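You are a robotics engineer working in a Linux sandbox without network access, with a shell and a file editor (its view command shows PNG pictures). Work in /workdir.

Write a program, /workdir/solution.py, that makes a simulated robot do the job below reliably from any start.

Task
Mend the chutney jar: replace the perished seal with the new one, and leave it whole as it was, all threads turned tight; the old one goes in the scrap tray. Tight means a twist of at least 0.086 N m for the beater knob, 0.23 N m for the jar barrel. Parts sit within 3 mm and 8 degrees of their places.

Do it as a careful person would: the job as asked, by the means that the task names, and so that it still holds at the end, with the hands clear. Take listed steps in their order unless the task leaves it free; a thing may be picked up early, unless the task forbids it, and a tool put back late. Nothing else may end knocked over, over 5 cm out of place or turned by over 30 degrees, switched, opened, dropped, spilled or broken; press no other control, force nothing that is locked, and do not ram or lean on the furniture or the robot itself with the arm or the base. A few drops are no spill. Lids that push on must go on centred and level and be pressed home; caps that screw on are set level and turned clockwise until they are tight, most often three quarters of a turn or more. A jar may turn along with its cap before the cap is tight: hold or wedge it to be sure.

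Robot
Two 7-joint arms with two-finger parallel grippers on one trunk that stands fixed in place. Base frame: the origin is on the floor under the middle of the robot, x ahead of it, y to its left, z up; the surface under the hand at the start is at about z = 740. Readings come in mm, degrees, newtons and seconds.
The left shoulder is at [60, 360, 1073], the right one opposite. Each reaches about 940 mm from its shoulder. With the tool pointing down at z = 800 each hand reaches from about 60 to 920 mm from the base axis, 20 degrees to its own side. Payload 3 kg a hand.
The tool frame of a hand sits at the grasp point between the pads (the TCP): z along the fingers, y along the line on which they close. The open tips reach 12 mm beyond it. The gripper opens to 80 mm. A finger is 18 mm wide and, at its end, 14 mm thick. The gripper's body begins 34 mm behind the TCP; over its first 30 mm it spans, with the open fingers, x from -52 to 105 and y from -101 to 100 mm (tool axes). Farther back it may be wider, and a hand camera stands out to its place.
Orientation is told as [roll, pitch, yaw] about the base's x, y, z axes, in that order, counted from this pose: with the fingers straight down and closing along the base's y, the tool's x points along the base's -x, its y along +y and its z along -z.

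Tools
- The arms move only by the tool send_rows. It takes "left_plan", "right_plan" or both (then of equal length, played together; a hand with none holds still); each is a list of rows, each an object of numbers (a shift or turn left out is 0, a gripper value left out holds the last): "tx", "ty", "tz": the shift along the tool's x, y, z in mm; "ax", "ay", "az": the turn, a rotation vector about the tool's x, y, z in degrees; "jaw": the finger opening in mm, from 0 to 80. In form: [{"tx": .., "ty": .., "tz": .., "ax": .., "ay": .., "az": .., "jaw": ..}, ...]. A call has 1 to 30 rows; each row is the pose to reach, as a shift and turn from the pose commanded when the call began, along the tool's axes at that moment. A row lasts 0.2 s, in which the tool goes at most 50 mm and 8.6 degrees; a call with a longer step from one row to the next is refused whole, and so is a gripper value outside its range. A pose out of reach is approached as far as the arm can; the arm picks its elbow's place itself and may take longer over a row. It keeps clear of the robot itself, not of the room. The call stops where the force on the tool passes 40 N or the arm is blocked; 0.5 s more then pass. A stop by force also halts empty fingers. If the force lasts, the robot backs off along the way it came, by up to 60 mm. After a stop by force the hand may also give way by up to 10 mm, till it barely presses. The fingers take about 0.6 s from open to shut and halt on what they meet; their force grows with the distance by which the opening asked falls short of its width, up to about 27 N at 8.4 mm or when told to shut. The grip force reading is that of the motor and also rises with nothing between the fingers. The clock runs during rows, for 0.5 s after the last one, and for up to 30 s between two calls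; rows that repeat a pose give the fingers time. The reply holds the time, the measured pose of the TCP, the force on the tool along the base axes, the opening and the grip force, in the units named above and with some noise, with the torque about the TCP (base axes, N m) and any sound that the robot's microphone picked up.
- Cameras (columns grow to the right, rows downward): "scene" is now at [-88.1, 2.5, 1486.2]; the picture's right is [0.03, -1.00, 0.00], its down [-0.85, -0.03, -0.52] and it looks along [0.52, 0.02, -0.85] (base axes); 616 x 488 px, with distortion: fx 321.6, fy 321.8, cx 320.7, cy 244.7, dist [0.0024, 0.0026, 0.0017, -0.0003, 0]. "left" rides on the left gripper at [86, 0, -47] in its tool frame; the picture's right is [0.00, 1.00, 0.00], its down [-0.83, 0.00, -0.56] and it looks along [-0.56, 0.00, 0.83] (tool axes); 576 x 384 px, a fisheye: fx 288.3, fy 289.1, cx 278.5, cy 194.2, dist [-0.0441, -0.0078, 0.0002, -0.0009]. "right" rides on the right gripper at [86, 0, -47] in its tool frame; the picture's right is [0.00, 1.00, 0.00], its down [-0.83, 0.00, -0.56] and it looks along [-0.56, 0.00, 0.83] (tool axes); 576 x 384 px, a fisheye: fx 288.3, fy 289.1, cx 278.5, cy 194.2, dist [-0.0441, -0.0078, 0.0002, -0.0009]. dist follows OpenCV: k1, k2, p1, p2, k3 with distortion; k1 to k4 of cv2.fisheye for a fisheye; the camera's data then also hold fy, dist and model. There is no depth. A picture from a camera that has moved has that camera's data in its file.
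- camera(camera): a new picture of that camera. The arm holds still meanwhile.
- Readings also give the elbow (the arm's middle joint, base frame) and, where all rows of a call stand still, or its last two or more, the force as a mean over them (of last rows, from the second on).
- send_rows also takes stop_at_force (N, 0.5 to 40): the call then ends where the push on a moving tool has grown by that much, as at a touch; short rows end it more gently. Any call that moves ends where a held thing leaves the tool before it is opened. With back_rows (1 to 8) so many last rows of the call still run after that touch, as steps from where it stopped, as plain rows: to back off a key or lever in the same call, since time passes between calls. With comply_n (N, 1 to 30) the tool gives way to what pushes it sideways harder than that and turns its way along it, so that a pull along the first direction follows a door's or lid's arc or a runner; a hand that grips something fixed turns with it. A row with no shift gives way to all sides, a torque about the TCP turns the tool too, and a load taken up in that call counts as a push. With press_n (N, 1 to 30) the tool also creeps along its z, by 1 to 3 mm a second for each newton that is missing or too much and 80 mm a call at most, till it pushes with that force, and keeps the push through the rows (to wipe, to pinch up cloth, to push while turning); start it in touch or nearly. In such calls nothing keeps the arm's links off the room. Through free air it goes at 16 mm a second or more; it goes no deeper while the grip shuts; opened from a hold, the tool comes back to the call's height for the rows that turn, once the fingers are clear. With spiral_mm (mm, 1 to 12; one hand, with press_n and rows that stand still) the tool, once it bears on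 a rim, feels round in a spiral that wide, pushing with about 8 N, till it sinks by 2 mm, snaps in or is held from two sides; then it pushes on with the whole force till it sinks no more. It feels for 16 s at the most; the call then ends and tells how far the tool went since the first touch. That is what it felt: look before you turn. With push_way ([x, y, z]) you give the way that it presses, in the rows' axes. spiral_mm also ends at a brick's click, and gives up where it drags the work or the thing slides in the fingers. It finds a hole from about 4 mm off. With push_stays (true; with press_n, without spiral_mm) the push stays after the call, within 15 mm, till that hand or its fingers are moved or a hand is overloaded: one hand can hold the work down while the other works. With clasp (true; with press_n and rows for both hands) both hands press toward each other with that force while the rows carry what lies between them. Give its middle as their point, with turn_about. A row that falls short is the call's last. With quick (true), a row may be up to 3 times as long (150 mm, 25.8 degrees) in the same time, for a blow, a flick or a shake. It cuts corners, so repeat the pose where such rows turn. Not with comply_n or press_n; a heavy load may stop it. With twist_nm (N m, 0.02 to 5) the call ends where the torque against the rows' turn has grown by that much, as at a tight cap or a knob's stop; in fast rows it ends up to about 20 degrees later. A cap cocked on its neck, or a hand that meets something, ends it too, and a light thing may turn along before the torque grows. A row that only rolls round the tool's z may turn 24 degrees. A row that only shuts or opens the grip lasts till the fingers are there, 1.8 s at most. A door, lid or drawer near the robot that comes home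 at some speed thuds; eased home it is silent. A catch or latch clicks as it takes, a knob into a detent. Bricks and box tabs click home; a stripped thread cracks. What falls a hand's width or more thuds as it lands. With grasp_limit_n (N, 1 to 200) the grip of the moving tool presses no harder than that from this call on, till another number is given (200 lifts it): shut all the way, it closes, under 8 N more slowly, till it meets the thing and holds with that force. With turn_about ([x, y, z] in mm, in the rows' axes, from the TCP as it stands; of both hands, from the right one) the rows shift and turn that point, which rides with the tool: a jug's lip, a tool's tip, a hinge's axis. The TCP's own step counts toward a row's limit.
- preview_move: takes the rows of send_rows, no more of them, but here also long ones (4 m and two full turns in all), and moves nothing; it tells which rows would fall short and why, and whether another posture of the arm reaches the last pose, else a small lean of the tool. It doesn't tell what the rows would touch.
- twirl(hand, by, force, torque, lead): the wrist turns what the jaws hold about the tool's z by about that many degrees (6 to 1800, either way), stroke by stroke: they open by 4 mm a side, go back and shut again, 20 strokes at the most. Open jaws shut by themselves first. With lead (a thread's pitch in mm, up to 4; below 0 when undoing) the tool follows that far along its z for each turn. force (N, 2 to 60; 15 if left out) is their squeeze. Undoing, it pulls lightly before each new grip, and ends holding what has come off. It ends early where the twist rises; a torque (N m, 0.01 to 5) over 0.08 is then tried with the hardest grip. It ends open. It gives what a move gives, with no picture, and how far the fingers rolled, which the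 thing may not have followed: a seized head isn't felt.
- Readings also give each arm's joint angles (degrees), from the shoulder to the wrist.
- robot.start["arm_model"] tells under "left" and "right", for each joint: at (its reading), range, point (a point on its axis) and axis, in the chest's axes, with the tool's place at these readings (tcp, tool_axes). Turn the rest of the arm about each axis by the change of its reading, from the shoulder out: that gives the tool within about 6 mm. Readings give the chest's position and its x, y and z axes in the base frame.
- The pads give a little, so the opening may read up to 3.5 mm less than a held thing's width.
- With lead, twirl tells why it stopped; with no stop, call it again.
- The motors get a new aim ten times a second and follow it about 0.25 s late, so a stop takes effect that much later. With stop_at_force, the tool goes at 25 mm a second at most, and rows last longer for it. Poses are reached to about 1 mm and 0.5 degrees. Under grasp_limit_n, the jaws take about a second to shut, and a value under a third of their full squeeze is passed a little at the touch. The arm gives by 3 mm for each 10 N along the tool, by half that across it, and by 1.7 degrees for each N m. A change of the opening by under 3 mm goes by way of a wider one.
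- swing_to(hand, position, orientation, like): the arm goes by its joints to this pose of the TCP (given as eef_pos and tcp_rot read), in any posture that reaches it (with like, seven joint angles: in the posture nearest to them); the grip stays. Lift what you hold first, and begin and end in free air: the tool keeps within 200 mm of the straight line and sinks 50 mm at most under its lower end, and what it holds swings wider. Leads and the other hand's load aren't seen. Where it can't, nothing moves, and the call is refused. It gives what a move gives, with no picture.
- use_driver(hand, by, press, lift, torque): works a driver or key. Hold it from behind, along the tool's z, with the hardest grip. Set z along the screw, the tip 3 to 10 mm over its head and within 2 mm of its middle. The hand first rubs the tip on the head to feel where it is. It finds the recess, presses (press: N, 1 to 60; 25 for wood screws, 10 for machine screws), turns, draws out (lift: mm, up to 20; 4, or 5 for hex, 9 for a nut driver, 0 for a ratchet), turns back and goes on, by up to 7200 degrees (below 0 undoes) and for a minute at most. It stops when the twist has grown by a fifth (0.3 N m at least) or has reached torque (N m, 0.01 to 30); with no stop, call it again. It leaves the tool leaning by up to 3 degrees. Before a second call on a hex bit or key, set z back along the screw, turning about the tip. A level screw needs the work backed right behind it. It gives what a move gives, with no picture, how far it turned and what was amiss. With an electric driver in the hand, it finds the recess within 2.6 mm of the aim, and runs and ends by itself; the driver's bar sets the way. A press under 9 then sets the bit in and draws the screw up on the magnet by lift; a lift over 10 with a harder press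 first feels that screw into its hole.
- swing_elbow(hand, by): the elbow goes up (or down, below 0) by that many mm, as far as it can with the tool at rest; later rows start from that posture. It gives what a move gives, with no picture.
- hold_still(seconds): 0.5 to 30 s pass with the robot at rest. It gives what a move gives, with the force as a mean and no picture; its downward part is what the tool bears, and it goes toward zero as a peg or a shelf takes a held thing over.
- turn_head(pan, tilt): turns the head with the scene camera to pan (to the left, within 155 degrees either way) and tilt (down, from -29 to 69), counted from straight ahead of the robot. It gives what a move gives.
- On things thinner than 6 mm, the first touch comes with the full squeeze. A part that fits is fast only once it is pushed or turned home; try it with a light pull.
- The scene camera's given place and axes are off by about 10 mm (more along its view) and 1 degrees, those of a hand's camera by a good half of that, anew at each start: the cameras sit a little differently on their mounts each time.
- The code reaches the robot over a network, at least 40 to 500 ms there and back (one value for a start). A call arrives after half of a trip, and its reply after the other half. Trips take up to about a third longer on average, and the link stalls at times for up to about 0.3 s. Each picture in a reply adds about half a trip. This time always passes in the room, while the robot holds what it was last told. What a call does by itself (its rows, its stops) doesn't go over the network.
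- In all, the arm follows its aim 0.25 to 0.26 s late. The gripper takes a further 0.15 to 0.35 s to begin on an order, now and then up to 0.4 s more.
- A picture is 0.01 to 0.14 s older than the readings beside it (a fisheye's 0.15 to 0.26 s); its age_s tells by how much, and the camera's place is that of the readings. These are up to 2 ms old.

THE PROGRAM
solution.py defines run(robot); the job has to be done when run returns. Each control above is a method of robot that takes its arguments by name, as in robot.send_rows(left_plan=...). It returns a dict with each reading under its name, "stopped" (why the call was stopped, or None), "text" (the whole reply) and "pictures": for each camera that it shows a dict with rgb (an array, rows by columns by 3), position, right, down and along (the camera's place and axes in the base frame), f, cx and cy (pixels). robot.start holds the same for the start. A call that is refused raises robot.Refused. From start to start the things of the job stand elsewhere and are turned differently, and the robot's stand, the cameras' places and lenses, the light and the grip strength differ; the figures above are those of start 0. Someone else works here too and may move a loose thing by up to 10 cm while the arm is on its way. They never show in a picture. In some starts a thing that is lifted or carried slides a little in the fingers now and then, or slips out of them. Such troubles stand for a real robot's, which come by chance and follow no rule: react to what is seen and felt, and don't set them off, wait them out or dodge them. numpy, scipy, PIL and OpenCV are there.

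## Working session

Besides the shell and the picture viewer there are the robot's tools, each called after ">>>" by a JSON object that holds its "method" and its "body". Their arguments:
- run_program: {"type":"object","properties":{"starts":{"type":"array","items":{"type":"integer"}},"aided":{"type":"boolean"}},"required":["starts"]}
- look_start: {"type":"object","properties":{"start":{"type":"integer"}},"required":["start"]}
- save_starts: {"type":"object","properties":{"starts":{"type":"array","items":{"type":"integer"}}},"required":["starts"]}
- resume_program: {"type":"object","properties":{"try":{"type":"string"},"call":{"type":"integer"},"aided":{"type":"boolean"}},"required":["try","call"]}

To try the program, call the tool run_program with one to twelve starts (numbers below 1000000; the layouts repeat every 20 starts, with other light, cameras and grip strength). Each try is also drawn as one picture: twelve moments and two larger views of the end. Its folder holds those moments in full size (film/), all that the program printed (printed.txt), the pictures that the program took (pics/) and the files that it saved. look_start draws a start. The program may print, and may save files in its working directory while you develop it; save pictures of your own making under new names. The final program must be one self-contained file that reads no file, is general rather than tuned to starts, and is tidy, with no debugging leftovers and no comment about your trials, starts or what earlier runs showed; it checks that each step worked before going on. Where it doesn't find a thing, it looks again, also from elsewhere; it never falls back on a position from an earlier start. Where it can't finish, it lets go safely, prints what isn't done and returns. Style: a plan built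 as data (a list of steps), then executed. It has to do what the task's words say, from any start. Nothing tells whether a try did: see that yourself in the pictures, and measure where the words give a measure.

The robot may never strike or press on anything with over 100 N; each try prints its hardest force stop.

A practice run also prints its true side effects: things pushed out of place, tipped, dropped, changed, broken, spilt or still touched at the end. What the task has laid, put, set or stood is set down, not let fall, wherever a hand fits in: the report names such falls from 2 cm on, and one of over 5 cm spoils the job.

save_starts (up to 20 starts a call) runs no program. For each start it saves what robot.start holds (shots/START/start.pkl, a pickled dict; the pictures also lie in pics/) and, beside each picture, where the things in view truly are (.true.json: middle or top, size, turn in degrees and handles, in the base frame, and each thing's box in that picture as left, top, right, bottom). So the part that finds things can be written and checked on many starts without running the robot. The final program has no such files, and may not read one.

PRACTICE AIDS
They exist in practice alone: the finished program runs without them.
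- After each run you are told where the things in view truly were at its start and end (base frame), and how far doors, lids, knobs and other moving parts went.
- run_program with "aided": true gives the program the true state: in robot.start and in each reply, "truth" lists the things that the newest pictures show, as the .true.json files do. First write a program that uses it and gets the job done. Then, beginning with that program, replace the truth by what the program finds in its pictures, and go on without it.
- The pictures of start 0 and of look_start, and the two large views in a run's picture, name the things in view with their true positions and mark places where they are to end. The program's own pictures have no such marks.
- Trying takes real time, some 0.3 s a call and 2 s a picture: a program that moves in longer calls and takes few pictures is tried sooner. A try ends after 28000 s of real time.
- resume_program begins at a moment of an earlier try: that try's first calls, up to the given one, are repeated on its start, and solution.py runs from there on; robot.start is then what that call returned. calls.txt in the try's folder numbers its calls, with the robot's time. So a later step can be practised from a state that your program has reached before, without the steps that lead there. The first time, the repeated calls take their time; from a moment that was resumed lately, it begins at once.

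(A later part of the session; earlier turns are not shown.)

```bash
cd /workdir; cat dev/mech.py; cat dev/run_mech.py; cat dev/data.py; cat solution.py
```

```text
import numpy as np, cv2, pickle, time
from collections import namedtuple
from scipy import ndimage
from scipy.spatial.transform import Rotation
from vis import *
FLIP=np.diag([-1.,1,-1])
def axes_of(rpy): return Rotation.from_euler('xyz',rpy,degrees=True).as_matrix()@FLIP
def angles_of(axes): return Rotation.from_matrix(axes@FLIP).as_euler('xyz',degrees=True)
def sideways(heading,dip):
    h,d=np.radians([heading,dip]); z=np.array([np.cos(h)*np.cos(d),np.sin(h)*np.cos(d),-np.sin(d)]); y=np.array([np.sin(h),-np.cos(h),0])
    return np.column_stack([np.cross(y,z),y,z])
class Log:
    def __init__(s,robot):
        s.r=robot; s.start=robot.start; s.Refused=robot.Refused; s.truth={}; s.n=0; s.tag=''; s.note(s.start); s.t0=time.time()
    def note(s,rep):
        for x in rep.get('truth') or []:
            o=s.truth.get(x['name']); s.truth[x['name']]=x
    def __getattr__(s,name):
        def call(**k):
            rep=getattr(s.r,name)(**k); s.n+=1; s.note(rep)
            if name=='camera':
                pickle.dump(dict(pic=rep['pictures'][k['camera']],truth=rep.get('truth'),all=dict(s.truth),rep=s.last,cam=k['camera'],mount=getattr(s,'mounts',{}).get(k['camera'])),open(f'{s.n:03d}_{s.tag.replace(" ","_")}.pkl','wb'))
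                print(s.n,'camera',k['camera'],s.tag); return rep
            if 't' in rep:
                s.last={a:b for a,b in rep.items() if a not in('pictures',)}
                h=k.get('hand') or ('left' if 'left_plan' in k else 'right'); g=lambda a:rep.get(h+'_'+a)
                o={a:b for a,b in k.items() if 'plan' not in a and a not in('hand','like','orientation','position')}
                print(s.n,name[:5],h[0],o or '','t',rep['t'],'p',g('eef_pos'),'r',g('tcp_rot'),'F',g('mean force') or g('ft_force'),'Tz',g('wrist_torque')[2],'w',g('gripper_width'),g('gripper_force'),*[f'{a}={rep[a]}' for a in ('heard','fingers rolled','strokes','stopped') if rep.get(a)],*(['REACH'] if 'out of reach' in rep['text'] else []))
            return rep
        return call
    def tr(s,*names): print('      TRUTH',[(n,t['centre'],t['yaw'],t['tilt']) for n,t in s.truth.items() if 'centre' in t and (not names or any(x in n for x in names))])
class Arm:
    def __init__(s,robot,hand):
        s.robot,s.hand=robot,hand; s.side=1 if hand=='left' else -1; s.shoulder=np.array([60.,360*s.side]); s.mount=None; s.reply=robot.start; s.rebase()
    def read(s,k): return np.array(s.reply[f'{s.hand}_{k}'],float)
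    @property
    def place(s): return s.read('eef_pos')
    @property
    def width(s): return float(s.read('gripper_width'))
    @property
    def yaw(s):
        j=s.read('joint angles'); near=s.side*(j[6]-j[0]-j[2]); y=angles_of(s.axes)[2]
        return y+360*round((near-y)/360)
    def rebase(s): s.aim,s.axes=s.place,axes_of(s.read('tcp_rot'))
    def play(s,poses,jaw=None,**opt):
        for i in range(0,len(poses),30):
            rows=[]
            for p,R in poses[i:i+30]:
                v=np.r_[s.axes.T@(p-s.aim),Rotation.from_matrix(s.axes.T@R).as_rotvec(degrees=True)]
                rows.append(dict(zip(('tx','ty','tz','ax','ay','az'),map(float,v)),**({} if jaw is None else {'jaw':float(jaw)})))
            s.reply=s.robot.send_rows(**{s.hand+'_plan':rows},**opt); s.aim,s.axes=p,R
            if s.reply['stopped'] or 'out of reach' in s.reply['text']: s.rebase(); return False
            if 'press_n' in opt: s.rebase()
            elif np.linalg.norm(s.read('ft_force'))<2:
                s.aim=s.aim+0.25*(s.place-s.aim)
                s.axes=Rotation.from_rotvec(0.25*Rotation.from_matrix(axes_of(s.read('tcp_rot'))@s.axes.T).as_rotvec()).as_matrix()@s.axes
        return True
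    def go(s,xy=None,z=None,yaw=None,jaw=None,step=40,hold=0,exact=False,**opt):
        if exact: s.aim=s.place
        goal=np.array([*(s.aim[:2] if xy is None else xy[:2]),s.aim[2] if z is None else z],float)
        a0=angles_of(s.axes); turn=np.zeros(3) if yaw is None else np.array([0,0,yaw])-[a0[0],a0[1],s.yaw]
        per=24 if abs(turn[2])>30 else 8
        n=int(max(1,np.ceil(np.linalg.norm(goal-s.aim)/step),np.ceil(np.linalg.norm(turn)/per)))
        if per>8: opt['quick']=True
        return s.play([(s.aim+(goal-s.aim)*i/n,axes_of(a0+turn*i/n) if yaw is not None else s.axes) for i in [*range(1,n+1),*[n]*hold]],jaw,**opt)
    def jaw(s,w,**opt): s.play([(s.aim,s.axes)],w,**opt); return s.width
    def swing(s,p,R,like):
        s.reply=s.robot.swing_to(hand=s.hand,position=list(map(float,p)),orientation=list(map(float,angles_of(R))),like=like); s.aim,s.axes=np.array(p,float),R
    def twirl(s,**k):
        s.reply=s.robot.twirl(hand=s.hand,**k); s.rebase(); print('   TEXT',[l for l in s.reply['text'].split('\n') if not l.startswith(('left_','right_','chest','head','t:','truth'))][:6]); return s.reply
    def pic(s,tag):
        s.robot.tag=tag; return s.robot.camera(camera=s.hand)['pictures'][s.hand]
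    def span(s,xy): return np.linalg.norm(np.asarray(xy)[...,:2]-s.shoulder,axis=-1)
Part=namedtuple('Part','name key seat height grip width opening')
LID=Part('lid','jar lid',859,39,33,21,44); BARREL=Part('barrel','barrel',778,88,72,67,80); KNOB=Part('knob','knob',817,18,18,22,36)
BEATER=Part('beater','wire beater',809,12,13,22,50); BRASS=Part('brass','thrust',803,6,12.8,23.5,38); NYLON=Part('nylon','nylon',797,6,12.8,27.5,42)
OLD=Part('old','perished',788,9,13,19.5,34); NEW=Part('new','new seal',788,9,13,19.5,34)
G=grid_of(240,1000,-620,620,4)
def table_mask(v):
    o=v.flat(G,TABLE); seen=o.max(-1)>3
    l=np.log(cv2.GaussianBlur(o,(0,0),1.0)+6)
    mid=seen&(G[...,0]>480)&(G[...,0]<800)&(abs(G[...,1])<450)
    d=l-np.median(l[mid],0); lum=d.mean(-1); ch=np.linalg.norm(d-lum[...,None],axis=-1)
    g=np.sqrt(sum(ndimage.sobel(l[...,c],a)**2 for c in range(3) for a in (0,1))/3)/8
    m=ndimage.binary_opening(seen&(g<0.035)&(ch<0.1)&(lum>-0.9)&(lum<0.5),iterations=2)
    lab,n=ndimage.label(m); m=lab==np.argmax(np.bincount(lab[mid&m]))
    m=ndimage.binary_closing(m,iterations=2)
    white=ndimage.binary_opening(ndimage.binary_closing((lum>0.4)&(ch<0.25)&(G[...,0]>550)&(abs(G[...,1])<540),iterations=3),iterations=13)
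    return m,white
class Job:
    def __init__(s,robot):
        s.robot=robot; s.L,s.R=Arm(robot,'left'),Arm(robot,'right'); s.spot={}; robot.mounts={}
    def T(s,key):
        c=[t for n,t in s.robot.truth.items() if key in n and 'centre' in t and not('beater' in key and 'knob' in n)]
        return c[0]
    def xy(s,key): return np.array(s.T(key)['centre'][:2],float)
    def rest(s,a):
        a.go(z=max(a.aim[2],960)); a.go([430,380*a.side],1080,0,jaw=80)
    def survey(s):
        for a in (s.L,s.R): a.go(z=1080); s.rest(a)
        s.robot.tag='scene'; v=View(s.robot.camera(camera='scene')['pictures']['scene'])
        s.table,s.white=table_mask(v); s.J=s.xy('holder'); s.tray=s.xy('scrap tray'); s.board=s.xy('new seal')
        s.A,s.H=sorted((s.L,s.R),key=lambda a:a.span(s.J))
        d=lambda p:np.linalg.norm(G-p,axis=-1)
        clear=ndimage.distance_transform_edt(s.table)*4; tall=ndimage.distance_transform_edt(~s.white)*4
        ok=(s.A.span(G)<750)&(s.A.span(G)>330)&(tall>130)&(d(s.J)>150)&(abs(G[...,1])<430)
        def choose(name,m,cost): 
            i=np.unravel_index(np.argmin(np.where(m,cost,1e9)),m.shape); assert m[i],name; s.spot[name]=G[i]; return G[i]
        for name in ('knob','beater','brass','nylon'):
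            p=choose(name,ok&(clear>50),d(s.J)); ok&=d(p)>80
        p=choose('lid',ok&(clear>60)&np.all([d(q)>105 for q in s.spot.values()],0),d(s.J))
        p=choose('barrel',ok&(clear>60)&np.all([d(q)>155 for q in [*s.spot.values(),s.tray,s.board]],0),d(s.J))
        print('main',s.A.hand,'J',s.J,'spots',s.spot)
    def calib(s,a):
        pics=[]
        a.go(s.J,1000,0,hold=1); pics.append(a.pic('cal0')); s.J=s.xy('jar lid')
        for y in (50,-40,-130):
            a.go(s.J,925,y*a.side,hold=1); pics.append(a.pic('cal'))
        a.mount,J,c=calibrate(pics,s.J,870.5); s.robot.mounts[a.hand]=a.mount; print('calib',a.hand,a.mount.round(2),J.round(2),c); s.J=J[:2]
    def lid_off(s):
        A,H=s.A,s.H; to=s.J-H.shoulder; head=min(abs(np.degrees(np.arctan2(to[1],to[0])))+32,85 if H.hand=='right' else 70)*-H.side
        R=sideways(head,8); p=np.r_[s.J,811]-10*R[:,2]
        A.go(s.J,940,head-180*np.sign(head),jaw=44)
        H.swing(p-90*R[:,2]+[0,0,70],R,[-15,55,42,110,105,45,10])
        H.go(p-70*R[:,2],(p-70*R[:,2])[2]); H.go(p,p[2],step=15,exact=True); H.jaw(0)
        A.go(z=910); A.go(s.J,892,exact=True,step=8); A.jaw(0); A.go(z=904,step=2); A.go(z=925,step=10,hold=2)
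        H.jaw(80); H.go(p-70*R[:,2],(p-70*R[:,2])[2],step=20); H.go(p-90*R[:,2],p[2]+80); H.swing([430,380*H.side,1080],axes_of([0,0,0]),[0,0,0,120,0,60,0])
        A.go(yaw=0,hold=1); A.pic('held lid'); s.robot.tr()
        s.put(A,LID,s.spot['lid'],TABLE,925)
    def put(s,a,part,xy,floor,travel=None,yaw=0):
        if travel: a.go(z=travel)
        a.go(xy,yaw=yaw,step=30); z=floor+part.grip
        a.go(xy,z+5,step=25); a.go(xy,z-3,step=1,stop_at_force=2)
        a.jaw(part.opening); a.go(z=floor+part.height+55,hold=1); a.pic('put '+part.name); s.robot.tr(part.key)
    def over(s,a,part,xy,floor,yaw=0,travel=860):
        if np.linalg.norm(a.aim[:2]-xy)>5:
            a.go(z=max(a.aim[2],travel)); a.go(xy,max(travel,floor+part.height+55),yaw,jaw=part.opening)
        a.go(xy,floor+part.height+55,yaw,jaw=part.opening,hold=1); a.pic('see '+part.name); s.robot.tr(part.key)
    def grip(s,a,part,xy,floor,yaw=None):
        a.go(xy,floor+part.height+16,yaw,jaw=part.opening); a.go(xy,floor+part.grip,exact=True,step=5); return a.jaw(0)
    def unscrew(s,part,by,lead,force,clear):
        A=s.A; s.over(A,part,s.J,part.seat,travel=920); s.grip(A,part,s.J if part is BARREL else s.xy(part.key),part.seat)
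        for i in range(6):
            r=A.twirl(by=by,force=force,lead=lead); s.robot.tr(part.key,'holder')
            if 'come off' in r['text']: break
        A.go(z=A.aim[2]+12,step=3); A.go(z=clear,step=15); A.go(yaw=0,hold=1); A.pic('held '+part.name); s.robot.tr()
        s.put(A,part,s.spot[part.name],TABLE)
    def lift_off(s,part):
        A=s.A; s.over(A,part,s.J,part.seat); yaw=0
        if part is BEATER: yaw=s.byaw=(s.T(part.key)['yaw']+90)%90-45
        s.grip(A,part,s.xy(part.key),part.seat,yaw)
        A.go(z=827+part.grip+3,step=4); A.go(z=860,hold=1); A.pic('held '+part.name); s.robot.tr(part.key,'foot')
        if part is not OLD: s.put(A,part,s.spot[part.name],TABLE,yaw=yaw)
    def relay(s,a,b,part):
        d=lambda p:np.linalg.norm(G-p,axis=-1); clear=ndimage.distance_transform_edt(s.table)*4; tall=ndimage.distance_transform_edt(~s.white)*4
        m=(a.span(G)<760)&(b.span(G)<760)&(clear>28)&(tall>130)&(d(s.J)>130)&(d(s.spot['barrel'])>150)&(d(s.spot['lid'])>85)&np.all([d(q)>62 for q in s.spot.values()],0)
        i=np.unravel_index(np.argmin(np.where(m,d(s.J),1e9)),m.shape); assert m[i]; p=G[i]; print('relay',p)
        s.put(a,part,p,TABLE); s.rest(a); s.pick(b,part,p,TABLE)
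    def pick(s,a,part,xy,floor,yaw=0,travel=860):
        s.over(a,part,xy,floor,yaw,travel); n=s.xy(part.key)
        if np.linalg.norm(n-xy)>8: print('MOVED',xy,n); s.over(a,part,n,floor,yaw,travel); n=s.xy(part.key)
        s.grip(a,part,n,floor); a.go(z=a.aim[2]+12,step=4,hold=1); a.pic('lifted '+part.name); a.go(z=travel,step=25)
    def scrap(s):
        a=s.A
        if a.span(s.tray)>770: s.relay(a,s.H,OLD); a=s.H
        a.go(s.tray,880,hold=1); a.pic('tray'); s.put(a,OLD,s.xy('scrap tray'),744)
        if a is s.H: s.rest(a)
    def insert(s,a,part,yaw=0):
        a.go(s.J,yaw=yaw,step=30); a.go(s.J,827+part.grip+25,hold=1); a.pic('over '+part.name); s.robot.tr(part.key,'foot')
        z=827+part.grip; J=s.axis()
        off=s.xy(part.key)-a.place[:2]; print('off',off)
        if np.linalg.norm(off)>1.2: J=J-off
        a.go(J,z+10,step=8); a.go(J,z+3,step=4,exact=True); 
        a.go(J,z-5 if part is not KNOB else z-9,step=1,exact=True,stop_at_force=2); s.robot.tr(part.key,'foot')
        if part is KNOB: return
        if a.place[2]>z-2.5:
            print('MISS'); a.go(hold=3,press_n=6,spiral_mm=3)
        a.go(z=part.seat+part.grip+3,step=3,stop_at_force=4); a.go(z=part.seat+part.grip-2,step=1,stop_at_force=2)
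        a.jaw(part.opening); a.go(z=part.seat+part.height+55,hold=1); a.pic('on '+part.name); s.robot.tr(part.key,'foot')
    def axis(s): return s.J
    def screw(s,part,lead,torque,force):
        A=s.A
        for i in range(6):
            r=A.twirl(by=1800 if part is KNOB else 1080,force=force,lead=lead,torque=torque); s.robot.tr(part.key,'holder','beater')
            if r['stopped'] and 'twist' in r['stopped'] or r['fingers rolled']<100: break
            if i>=2: break
        A.jaw(part.opening); A.go(z=part.seat+part.height+55); A.go(yaw=0,hold=1); A.pic('on '+part.name)
    def run(s):
        s.survey(); s.calib(s.A); s.lid_off(); A=s.A
        s.unscrew(BARREL,-1080,-3,40,925)
        s.unscrew(KNOB,-1800,-1,20,865)
        for p in (BEATER,BRASS,NYLON,OLD): s.lift_off(p)
        A.go(z=870,hold=1); A.pic('bare')
        s.scrap()
        if A.span(s.board)>770:
            s.rest(A); s.pick(s.H,NEW,s.board,756); s.relay(s.H,A,NEW)
        else: s.pick(A,NEW,s.board,756)
        s.insert(A,NEW)
        for p in (NYLON,BRASS,BEATER,KNOB):
            y=s.byaw if p is BEATER else 0
            s.pick(A,p,s.spot[p.name],TABLE,y); s.insert(A,p,y)
        s.screw(KNOB,1,0.12,20)
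        s.pick(A,BARREL,s.spot['barrel'],TABLE,travel=925); A.go(s.J,step=30,hold=1); A.pic('over barrel'); s.robot.tr('barrel','foot')
        off=s.xy('barrel')-A.place[:2]; J=s.J-(off if np.linalg.norm(off)>1.2 else 0)
        A.go(J,870,step=10,stop_at_force=4); A.go(J,864,exact=True,step=3); A.go(J,852,exact=True,step=1,stop_at_force=3); s.robot.tr('barrel','foot')
        s.screw(BARREL,3,0.35,40)
        s.pick(A,LID,s.spot['lid'],TABLE,travel=925); A.go(s.J,step=30,hold=1); A.pic('over lid'); s.robot.tr('lid','barrel')
        off=s.xy('jar lid')-A.place[:2]; J=s.J-(off if np.linalg.norm(off)>1.2 else 0)
        A.go(J,910,step=8); A.go(J,903,exact=True,step=3); A.go(J,886,exact=True,step=1,stop_at_force=3); s.robot.tr('lid')
        A.go(z=A.aim[2]-12,step=1,stop_at_force=18); s.robot.tr('lid'); A.jaw(44); A.go(z=940,hold=1); A.pic('on lid'); s.rest(A)
        s.robot.tag='end'; s.robot.camera(camera='scene'); s.robot.tr()
import sys,time,traceback
sys.path.insert(0,'/workdir/dev')
from mech import *
def run(robot):
    print(time.ctime())
    try: Job(Log(robot)).run()
    except Exception: print(traceback.format_exc())
    print(time.ctime())
import pickle,glob,numpy as np
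from vis import *
np.set_printoptions(precision=2,suppress=True,linewidth=220)
KEY={'lid':'chutney jar lid','barrel':'jar barrel','knob':'beater knob','beater':'wire beater','brass':'thrust washer','nylon':'nylon washer','old':'perished seal','new':'new seal'}
def load(pat):
    for f in sorted(glob.glob('/workdir/runs/'+pat+'.pkl')):
        d=pickle.load(open(f,'rb')); d['f']=f[14:-4]; d['T']={t['name']:t for t in d['truth'] or []}; d['v']=View(d['pic'],d['mount']); d['p']=np.array(d['rep'][d['cam']+'_eef_pos']) if d['cam']!='scene' else None
        if d['mount'] is not None or d['cam']=='scene': yield d
def base(t): return np.array([*t['centre'][:2],t['foot_top_z'][0]],float)
def tune(samples,shape,free,span=3,rounds=2):
    """samples: (view,base). free: list of (edge index, 'radius'|'height')"""
    shape=list(shape)
    for it in range(rounds):
        P=[locate(v,shape,b,span)[0] for v,b in samples]; SL=[slopes(v,b,0.8) for v,b in samples]
        for i in sorted({i for i,_ in free}):
            ks=[k for j,k in free if j==i]; e=shape[i]
            mk=lambda q:e._replace(**{k:round(float(getattr(e,k)+x),2) for k,x in zip(ks,q)})
            f=lambda q:-np.mean([match(v,s,[mk(q)],p[None],4,0.5)[0] for (v,_),s,p in zip(samples,SL,P)])
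            import itertools
            q0=min(itertools.product(*[np.arange(-1.5,1.6,0.5)]*len(ks)),key=f)
            r=minimize(f,q0,method='Nelder-Mead',options=dict(initial_simplex=np.array(q0)+np.vstack([np.zeros(len(ks)),0.3*np.eye(len(ks))]),xatol=0.03)); shape[i]=mk(r.x)
    return shape
def report(name,samples,shape,span=3):
    R=[locate(v,shape,b,span) for v,b in samples]; E=np.array([r[0][:2]-b[:2] for r,(v,b) in zip(R,samples)])
    ax=np.array([(b-v.eye)[:2]/np.linalg.norm((b-v.eye)[:2]) for v,b in samples])
    parts=np.array([np.ravel(match(v,slopes(v,b,0.8),shape,r[0][None],parts=True)) for r,(v,b) in zip(R,samples)])
    print(name,len(R),'along',(E*ax).sum(1).mean().round(2),'sd',E.std(0),'max',abs(E).max().round(1),'score min/mean',np.min([r[1] for r in R]).round(2),np.mean([r[1] for r in R]).round(2))
    for e,m,n in zip(shape,parts.mean(0),parts.min(0)): print('    ',tuple(e),m.round(2),n.round(2))
import numpy as np
np.set_printoptions(precision=1,suppress=True,sign=' ',floatmode='fixed')
def run(robot):
    for h,sd in (('left',1),('right',-1)):
        aim=np.array(robot.start[h+'_eef_pos'],float)
        def path(pts,tag,**k):
            nonlocal aim
            for i in range(0,len(pts),30):
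                rows=[dict(tx=-float(p[0]-aim[0]),ty=float(p[1]-aim[1]),tz=-float(p[2]-aim[2])) for p in pts[i:i+30]]
                r=robot.send_rows(**{h+'_plan':rows},**k); aim=np.array(pts[i:i+30][-1],float)
            e=np.array(r[h+'_eef_pos'])-aim
            if tag: print(h[0],tag.ljust(14),e,r[h+'_tcp_rot'],r['stopped'] or '')
            return e
        def line(a,b,step): 
            n=int(max(1,np.ceil(np.linalg.norm(b-a)/step))); return [a+(b-a)*i/n for i in range(1,n+1)]
        def go(p,step,tag,hold=0): p=np.array(p,float); return path(line(aim,p,step)+[p]*hold,tag)
        P=np.array([560,120*sd,960.]); Z=np.array([0,0,1.])
        go([*aim[:2],1080],40,''); go([*P[:2],1080],40,'')
        for d in ([-120,0,0],[0,150*sd,0],[-60,-100*sd,0]):
            print('from',d)
            go(P+d,40,''); go(P,40,'fast'); go(P,40,'hold',4); go(P-15*Z,15,'down15 fast'); go(P-25*Z,3,'down10 slow'); go(P-30*Z,1,'down5 slower')
            go(P+d,40,''); go(P,10,'medium'); go(P-25*Z,5,'down25')
            go(P+d,40,''); go(P,40,'fast')
            path([P+np.array([r*np.cos(a),r*np.sin(a),-i]) for i,(r,a) in enumerate(zip(np.linspace(3,0,10),np.arange(10)*1.57))],'spiral'); go(P-25*Z,3,'down16')
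        print('creep')
        for ax in (0,1,2):
            for sgn in (1,-1):
                out=[]
                for i in range(7):
                    e=go(aim+np.eye(3)[ax]*0.5*sgn,5,''); out.append(e[ax])
                print(h[0],ax,sgn,np.array(out),e)
        go([430,380*sd,1080],40,'rest')
```

View /workdir/start0/pics/000_scene.png

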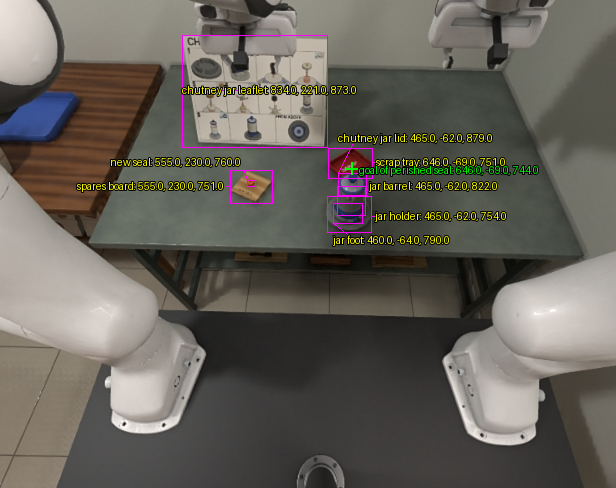

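```bash
cd /workdir; ls runs/013_start1 runs/013_start7; cat mont.py; cat lg.sh; cat tmp/t4.py; cat shots/0/pics/*scene*.true.json | head -150
```

```text
runs/013_start1:
007_scene.pkl
009_cal0.pkl
011_cal.pkl
013_cal.pkl
015_cal.pkl
031_held_lid.pkl
038_put_lid.pkl
042_see_barrel.pkl
050_held_barrel.pkl
056_put_barrel.pkl
060_see_knob.pkl
070_held_knob.pkl
076_put_knob.pkl
080_see_beater.pkl
086_held_beater.pkl
092_put_beater.pkl
096_see_brass.pkl
102_held_brass.pkl
108_put_brass.pkl
112_see_nylon.pkl
118_held_nylon.pkl
124_put_nylon.pkl
128_see_old.pkl
134_held_old.pkl
136_bare.pkl
138_tray.pkl
144_put_old.pkl
148_see_new.pkl
153_lifted_new.pkl
157_over_new.pkl
165_on_new.pkl
169_see_nylon.pkl
174_lifted_nylon.pkl
178_over_nylon.pkl
186_on_nylon.pkl
190_see_brass.pkl
195_lifted_brass.pkl
199_over_brass.pkl
208_on_brass.pkl
212_see_beater.pkl
217_lifted_beater.pkl
221_over_beater.pkl
230_on_beater.pkl
234_see_knob.pkl
239_lifted_knob.pkl
243_over_knob.pkl
253_on_knob.pkl
257_see_barrel.pkl
262_lifted_barrel.pkl
265_over_barrel.pkl
273_on_barrel.pkl
277_see_lid.pkl
282_lifted_lid.pkl
285_over_lid.pkl
292_on_lid.pkl
295_end.pkl
calls.txt
film
film.png
pics
printed.txt
solution.py

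runs/013_start7:
007_scene.pkl
009_cal0.pkl
011_cal.pkl
013_cal.pkl
015_cal.pkl
031_held_lid.pkl
038_put_lid.pkl
042_see_barrel.pkl
050_held_barrel.pkl
056_put_barrel.pkl
060_see_knob.pkl
070_held_knob.pkl
076_put_knob.pkl
080_see_beater.pkl
086_held_beater.pkl
092_put_beater.pkl
096_see_brass.pkl
102_held_brass.pkl
108_put_brass.pkl
112_see_nylon.pkl
118_held_nylon.pkl
124_put_nylon.pkl
128_see_old.pkl
134_held_old.pkl
136_bare.pkl
142_put_old.pkl
148_see_old.pkl
153_lifted_old.pkl
156_tray.pkl
162_put_old.pkl
168_see_new.pkl
173_lifted_new.pkl
177_over_new.pkl
185_on_new.pkl
189_see_nylon.pkl
193_see_nylon.pkl
198_lifted_nylon.pkl
202_over_nylon.pkl
210_on_nylon.pkl
214_see_brass.pkl
219_lifted_brass.pkl
223_over_brass.pkl
232_on_brass.pkl
236_see_beater.pkl
240_see_beater.pkl
245_lifted_beater.pkl
249_over_beater.pkl
258_on_beater.pkl
262_see_knob.pkl
266_see_knob.pkl
271_lifted_knob.pkl
275_over_knob.pkl
285_on_knob.pkl
289_see_barrel.pkl
294_lifted_barrel.pkl
297_over_barrel.pkl
305_on_barrel.pkl
309_see_lid.pkl
314_lifted_lid.pkl
317_over_lid.pkl
324_on_lid.pkl
327_end.pkl
calls.txt
film
film.png
pics
printed.txt
solution.py
import sys,cv2,numpy as np,pickle,glob
# usage: mont.py out cols scale [crop=x0,y0,x1,y1] files...
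out,cols,sc=sys.argv[1],int(sys.argv[2]),float(sys.argv[3]); fs=sys.argv[4:]
crop=None
if fs[0].startswith('crop='): crop=list(map(int,fs[0][5:].split(','))); fs=fs[1:]
ims=[]
for f in fs:
    if f.endswith('.pkl'): i=pickle.load(open(f,'rb'))['pic']['rgb'][...,::-1]
    else: i=cv2.imread(f)
    if i.shape[0]==384: i=i[::-1,::-1]
    if crop: i=i[crop[1]:crop[3],crop[0]:crop[2]]
    i=cv2.resize(i,None,fx=sc,fy=sc,interpolation=cv2.INTER_CUBIC if sc>=1 else cv2.INTER_AREA)
    cv2.putText(i,f.split('/')[-1][:-4],(4,14),0,0.5,(0,255,255),1)
    ims.append(i)
h=max(i.shape[0] for i in ims); w=max(i.shape[1] for i in ims)
ims=[np.pad(i,((0,h-i.shape[0]),(0,w-i.shape[1]),(0,0))) for i in ims]
while len(ims)%cols: ims.append(ims[0]*0)
cv2.imwrite(out,np.vstack([np.hstack(ims[i:i+cols]) for i in range(0,len(ims),cols)]))
#!/bin/bash
# usage: lg.sh file from to
sed 's/stopped=stopped in row/STOP/; s/the force on the tool changed.*//; s/ (left hand)//; s/ (right hand)//; s/send_ //; s/{.quick.: True} //; s/stop_at_force/saf/; s/, /,/g; s/; the commanded.*//' $1 | awk -v a=$2 -v b=$3 '{if($1 ~ /^[0-9]+$/) n=$1; if(n>=a && n<=b) print}' | grep -v "TEXT" | cut -c1-${4:-190}
import sys; sys.path.insert(0,'dev')
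from data import *
def on_table(n):
    out=[]
    for pat in ('put','see'):
        for d in load(f'013_start*/*_{pat}_{n}'):
            t=d['T'].get(KEY[n])
            if t and t['tilt']==0 and t['foot_top_z'][0] in (740,756) and np.linalg.norm(base(t)[:2]-d['p'][:2])<5: out.append((d['v'],base(t)))
    return out
def disc(r,h,ch,s): return [Edge(r,h,90,270,ch,s),Edge(r,0,-80,80,ch,s),Edge(3.3,h,0,350,'light',1)]
R='radius';H='height'
for n,sh,fr in [('brass',disc(11.75,6,'warm',-1),[(0,R),(1,R),(2,R)]),('nylon',disc(13.75,6,'light',-1),[(0,R),(1,R),(2,R)]),('new',disc(9.75,9,'red',-1),[(0,R),(1,R),(2,R)]),
    ('beater',disc(9.5,8,'light',-1)+[Edge(9.5,8,-80,80,'light',-1)],[(0,R),(1,R),(2,R),(3,R)]),
    ('knob',[Edge(11,17,90,270,'light',1),Edge(11.3,6,-80,80,'light',1)],[(0,H),(1,H)]),
    ('barrel',[Edge(34.2,88,0,355,'light',-1),Edge(33,88,0,355,'light',1),Edge(34,0,-60,60,'blue',-1),Edge(34,10,-60,60,'blue',1)],[(0,R),(1,R),(2,H),(3,H)]),
    ('lid',[Edge(29.1,11.5,-135,135,'blue',1),Edge(35,8,-135,135,'blue',-1)],[(1,R),(1,H)])]:
    S=on_table(n); report(n,S,tune(S,sh,fr))
S=[]
for n in ('see_brass','see_nylon','see_old','bare','on_new','over_new','on_nylon','on_brass','see_beater','see_knob'):
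    for d in load(f'013_start[1257]*/*_{n}'):
        c=[t for k,t in d['T'].items() if 'foot_top_z' in t and t['foot_top_z'][0] in(788,797) and t['tilt']==0]
        if c: S.append((d['v'],np.array([*c[0]['centre'][:2],778.])))
sh=[Edge(30.3,0,-85,85,'blue',1),Edge(29.5,9.5,100,150,'light',-1),Edge(29.5,9.5,210,260,'light',-1),Edge(36,0,-100,100,'blue',-1)]
report('foot',S,tune(S,sh,[(0,R),(0,H),(1,R),(2,R),(3,R),(3,H)]))
{"time_s": 0.0, "things": [{"name": "jar holder", "centre": [465.0, -62.0, 754.0], "size": [128.0, 128.0, 28.0], "yaw": -64.0, "tilt": 0, "foot_top_z": [740.0, 768.0], "box": [327, 196, 371, 232]}, {"name": "jar foot", "centre": [460.0, -64.0, 790.0], "size": [84.0, 80.0, 73.0], "yaw": -64.0, "tilt": 0, "foot_top_z": [754.0, 827.0], "box": [333, 203, 362, 223]}, {"name": "new seal", "centre": [555.0, 230.0, 760.0], "size": [19.0, 20.0, 9.0], "yaw": -116.0, "tilt": 0, "foot_top_z": [756.0, 765.0], "box": [247, 180, 255, 186]}, {"name": "jar barrel", "centre": [465.0, -62.0, 822.0], "size": [68.0, 69.0, 88.0], "yaw": -64.0, "tilt": 0, "foot_top_z": [778.0, 866.0], "box": [337, 186, 365, 215]}, {"name": "chutney jar lid", "centre": [465.0, -62.0, 879.0], "size": [70.0, 70.0, 39.0], "yaw": -64.0, "tilt": 0, "foot_top_z": [859.0, 898.0], "box": [338, 173, 366, 195]}, {"name": "scrap", "top": [646.0, -69.0, 744.0], "size": [104.0, 84.0], "yaw": -49.0}, {"name": "chutney jar leaflet", "centre": [834.0, 221.0, 873.0], "size": [420.0, 193.0, 265.0], "yaw": -91.0, "tilt": 0, "foot_top_z": [740.0, 1005.0], "box": [182, 35, 327, 147]}, {"name": "spares board", "centre": [555.0, 230.0, 751.0], "size": [90.0, 90.0, 22.0], "yaw": -116.0, "tilt": 0, "foot_top_z": [740.0, 762.0], "box": [230, 170, 272, 203]}, {"name": "scrap tray", "centre": [646.0, -69.0, 751.0], "size":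 [110.0, 90.0, 22.0], "yaw": -49.0, "tilt": 0, "foot_top_z": [740.0, 762.0], "box": [328, 148, 372, 178]}]}
```

```bash
cd /workdir; R=runs/013_start1; python3 mont.py tmp/m.png 4 0.8 $R/009*.pkl $R/011*.pkl $R/031*.pkl $R/038*.pkl $R/042*.pkl $R/050*.pkl $R/056*.pkl $R/060*.pkl $R/070*.pkl $R/076*.pkl $R/080*.pkl $R/086*.pkl $R/092*.pkl $R/096*.pkl $R/102*.pkl $R/108*.pkl;  python3 mont.py tmp/m2.png 4 0.8 $R/112*.pkl $R/118*.pkl $R/124*.pkl $R/128*.pkl $R/134*.pkl $R/136*.pkl $R/138*.pkl $R/144*.pkl $R/148*.pkl $R/153*.pkl $R/157*.pkl $R/165*.pkl $R/243*.pkl $R/253*.pkl $R/265*.pkl $R/285*.pkl
```

```text
(no output)
```

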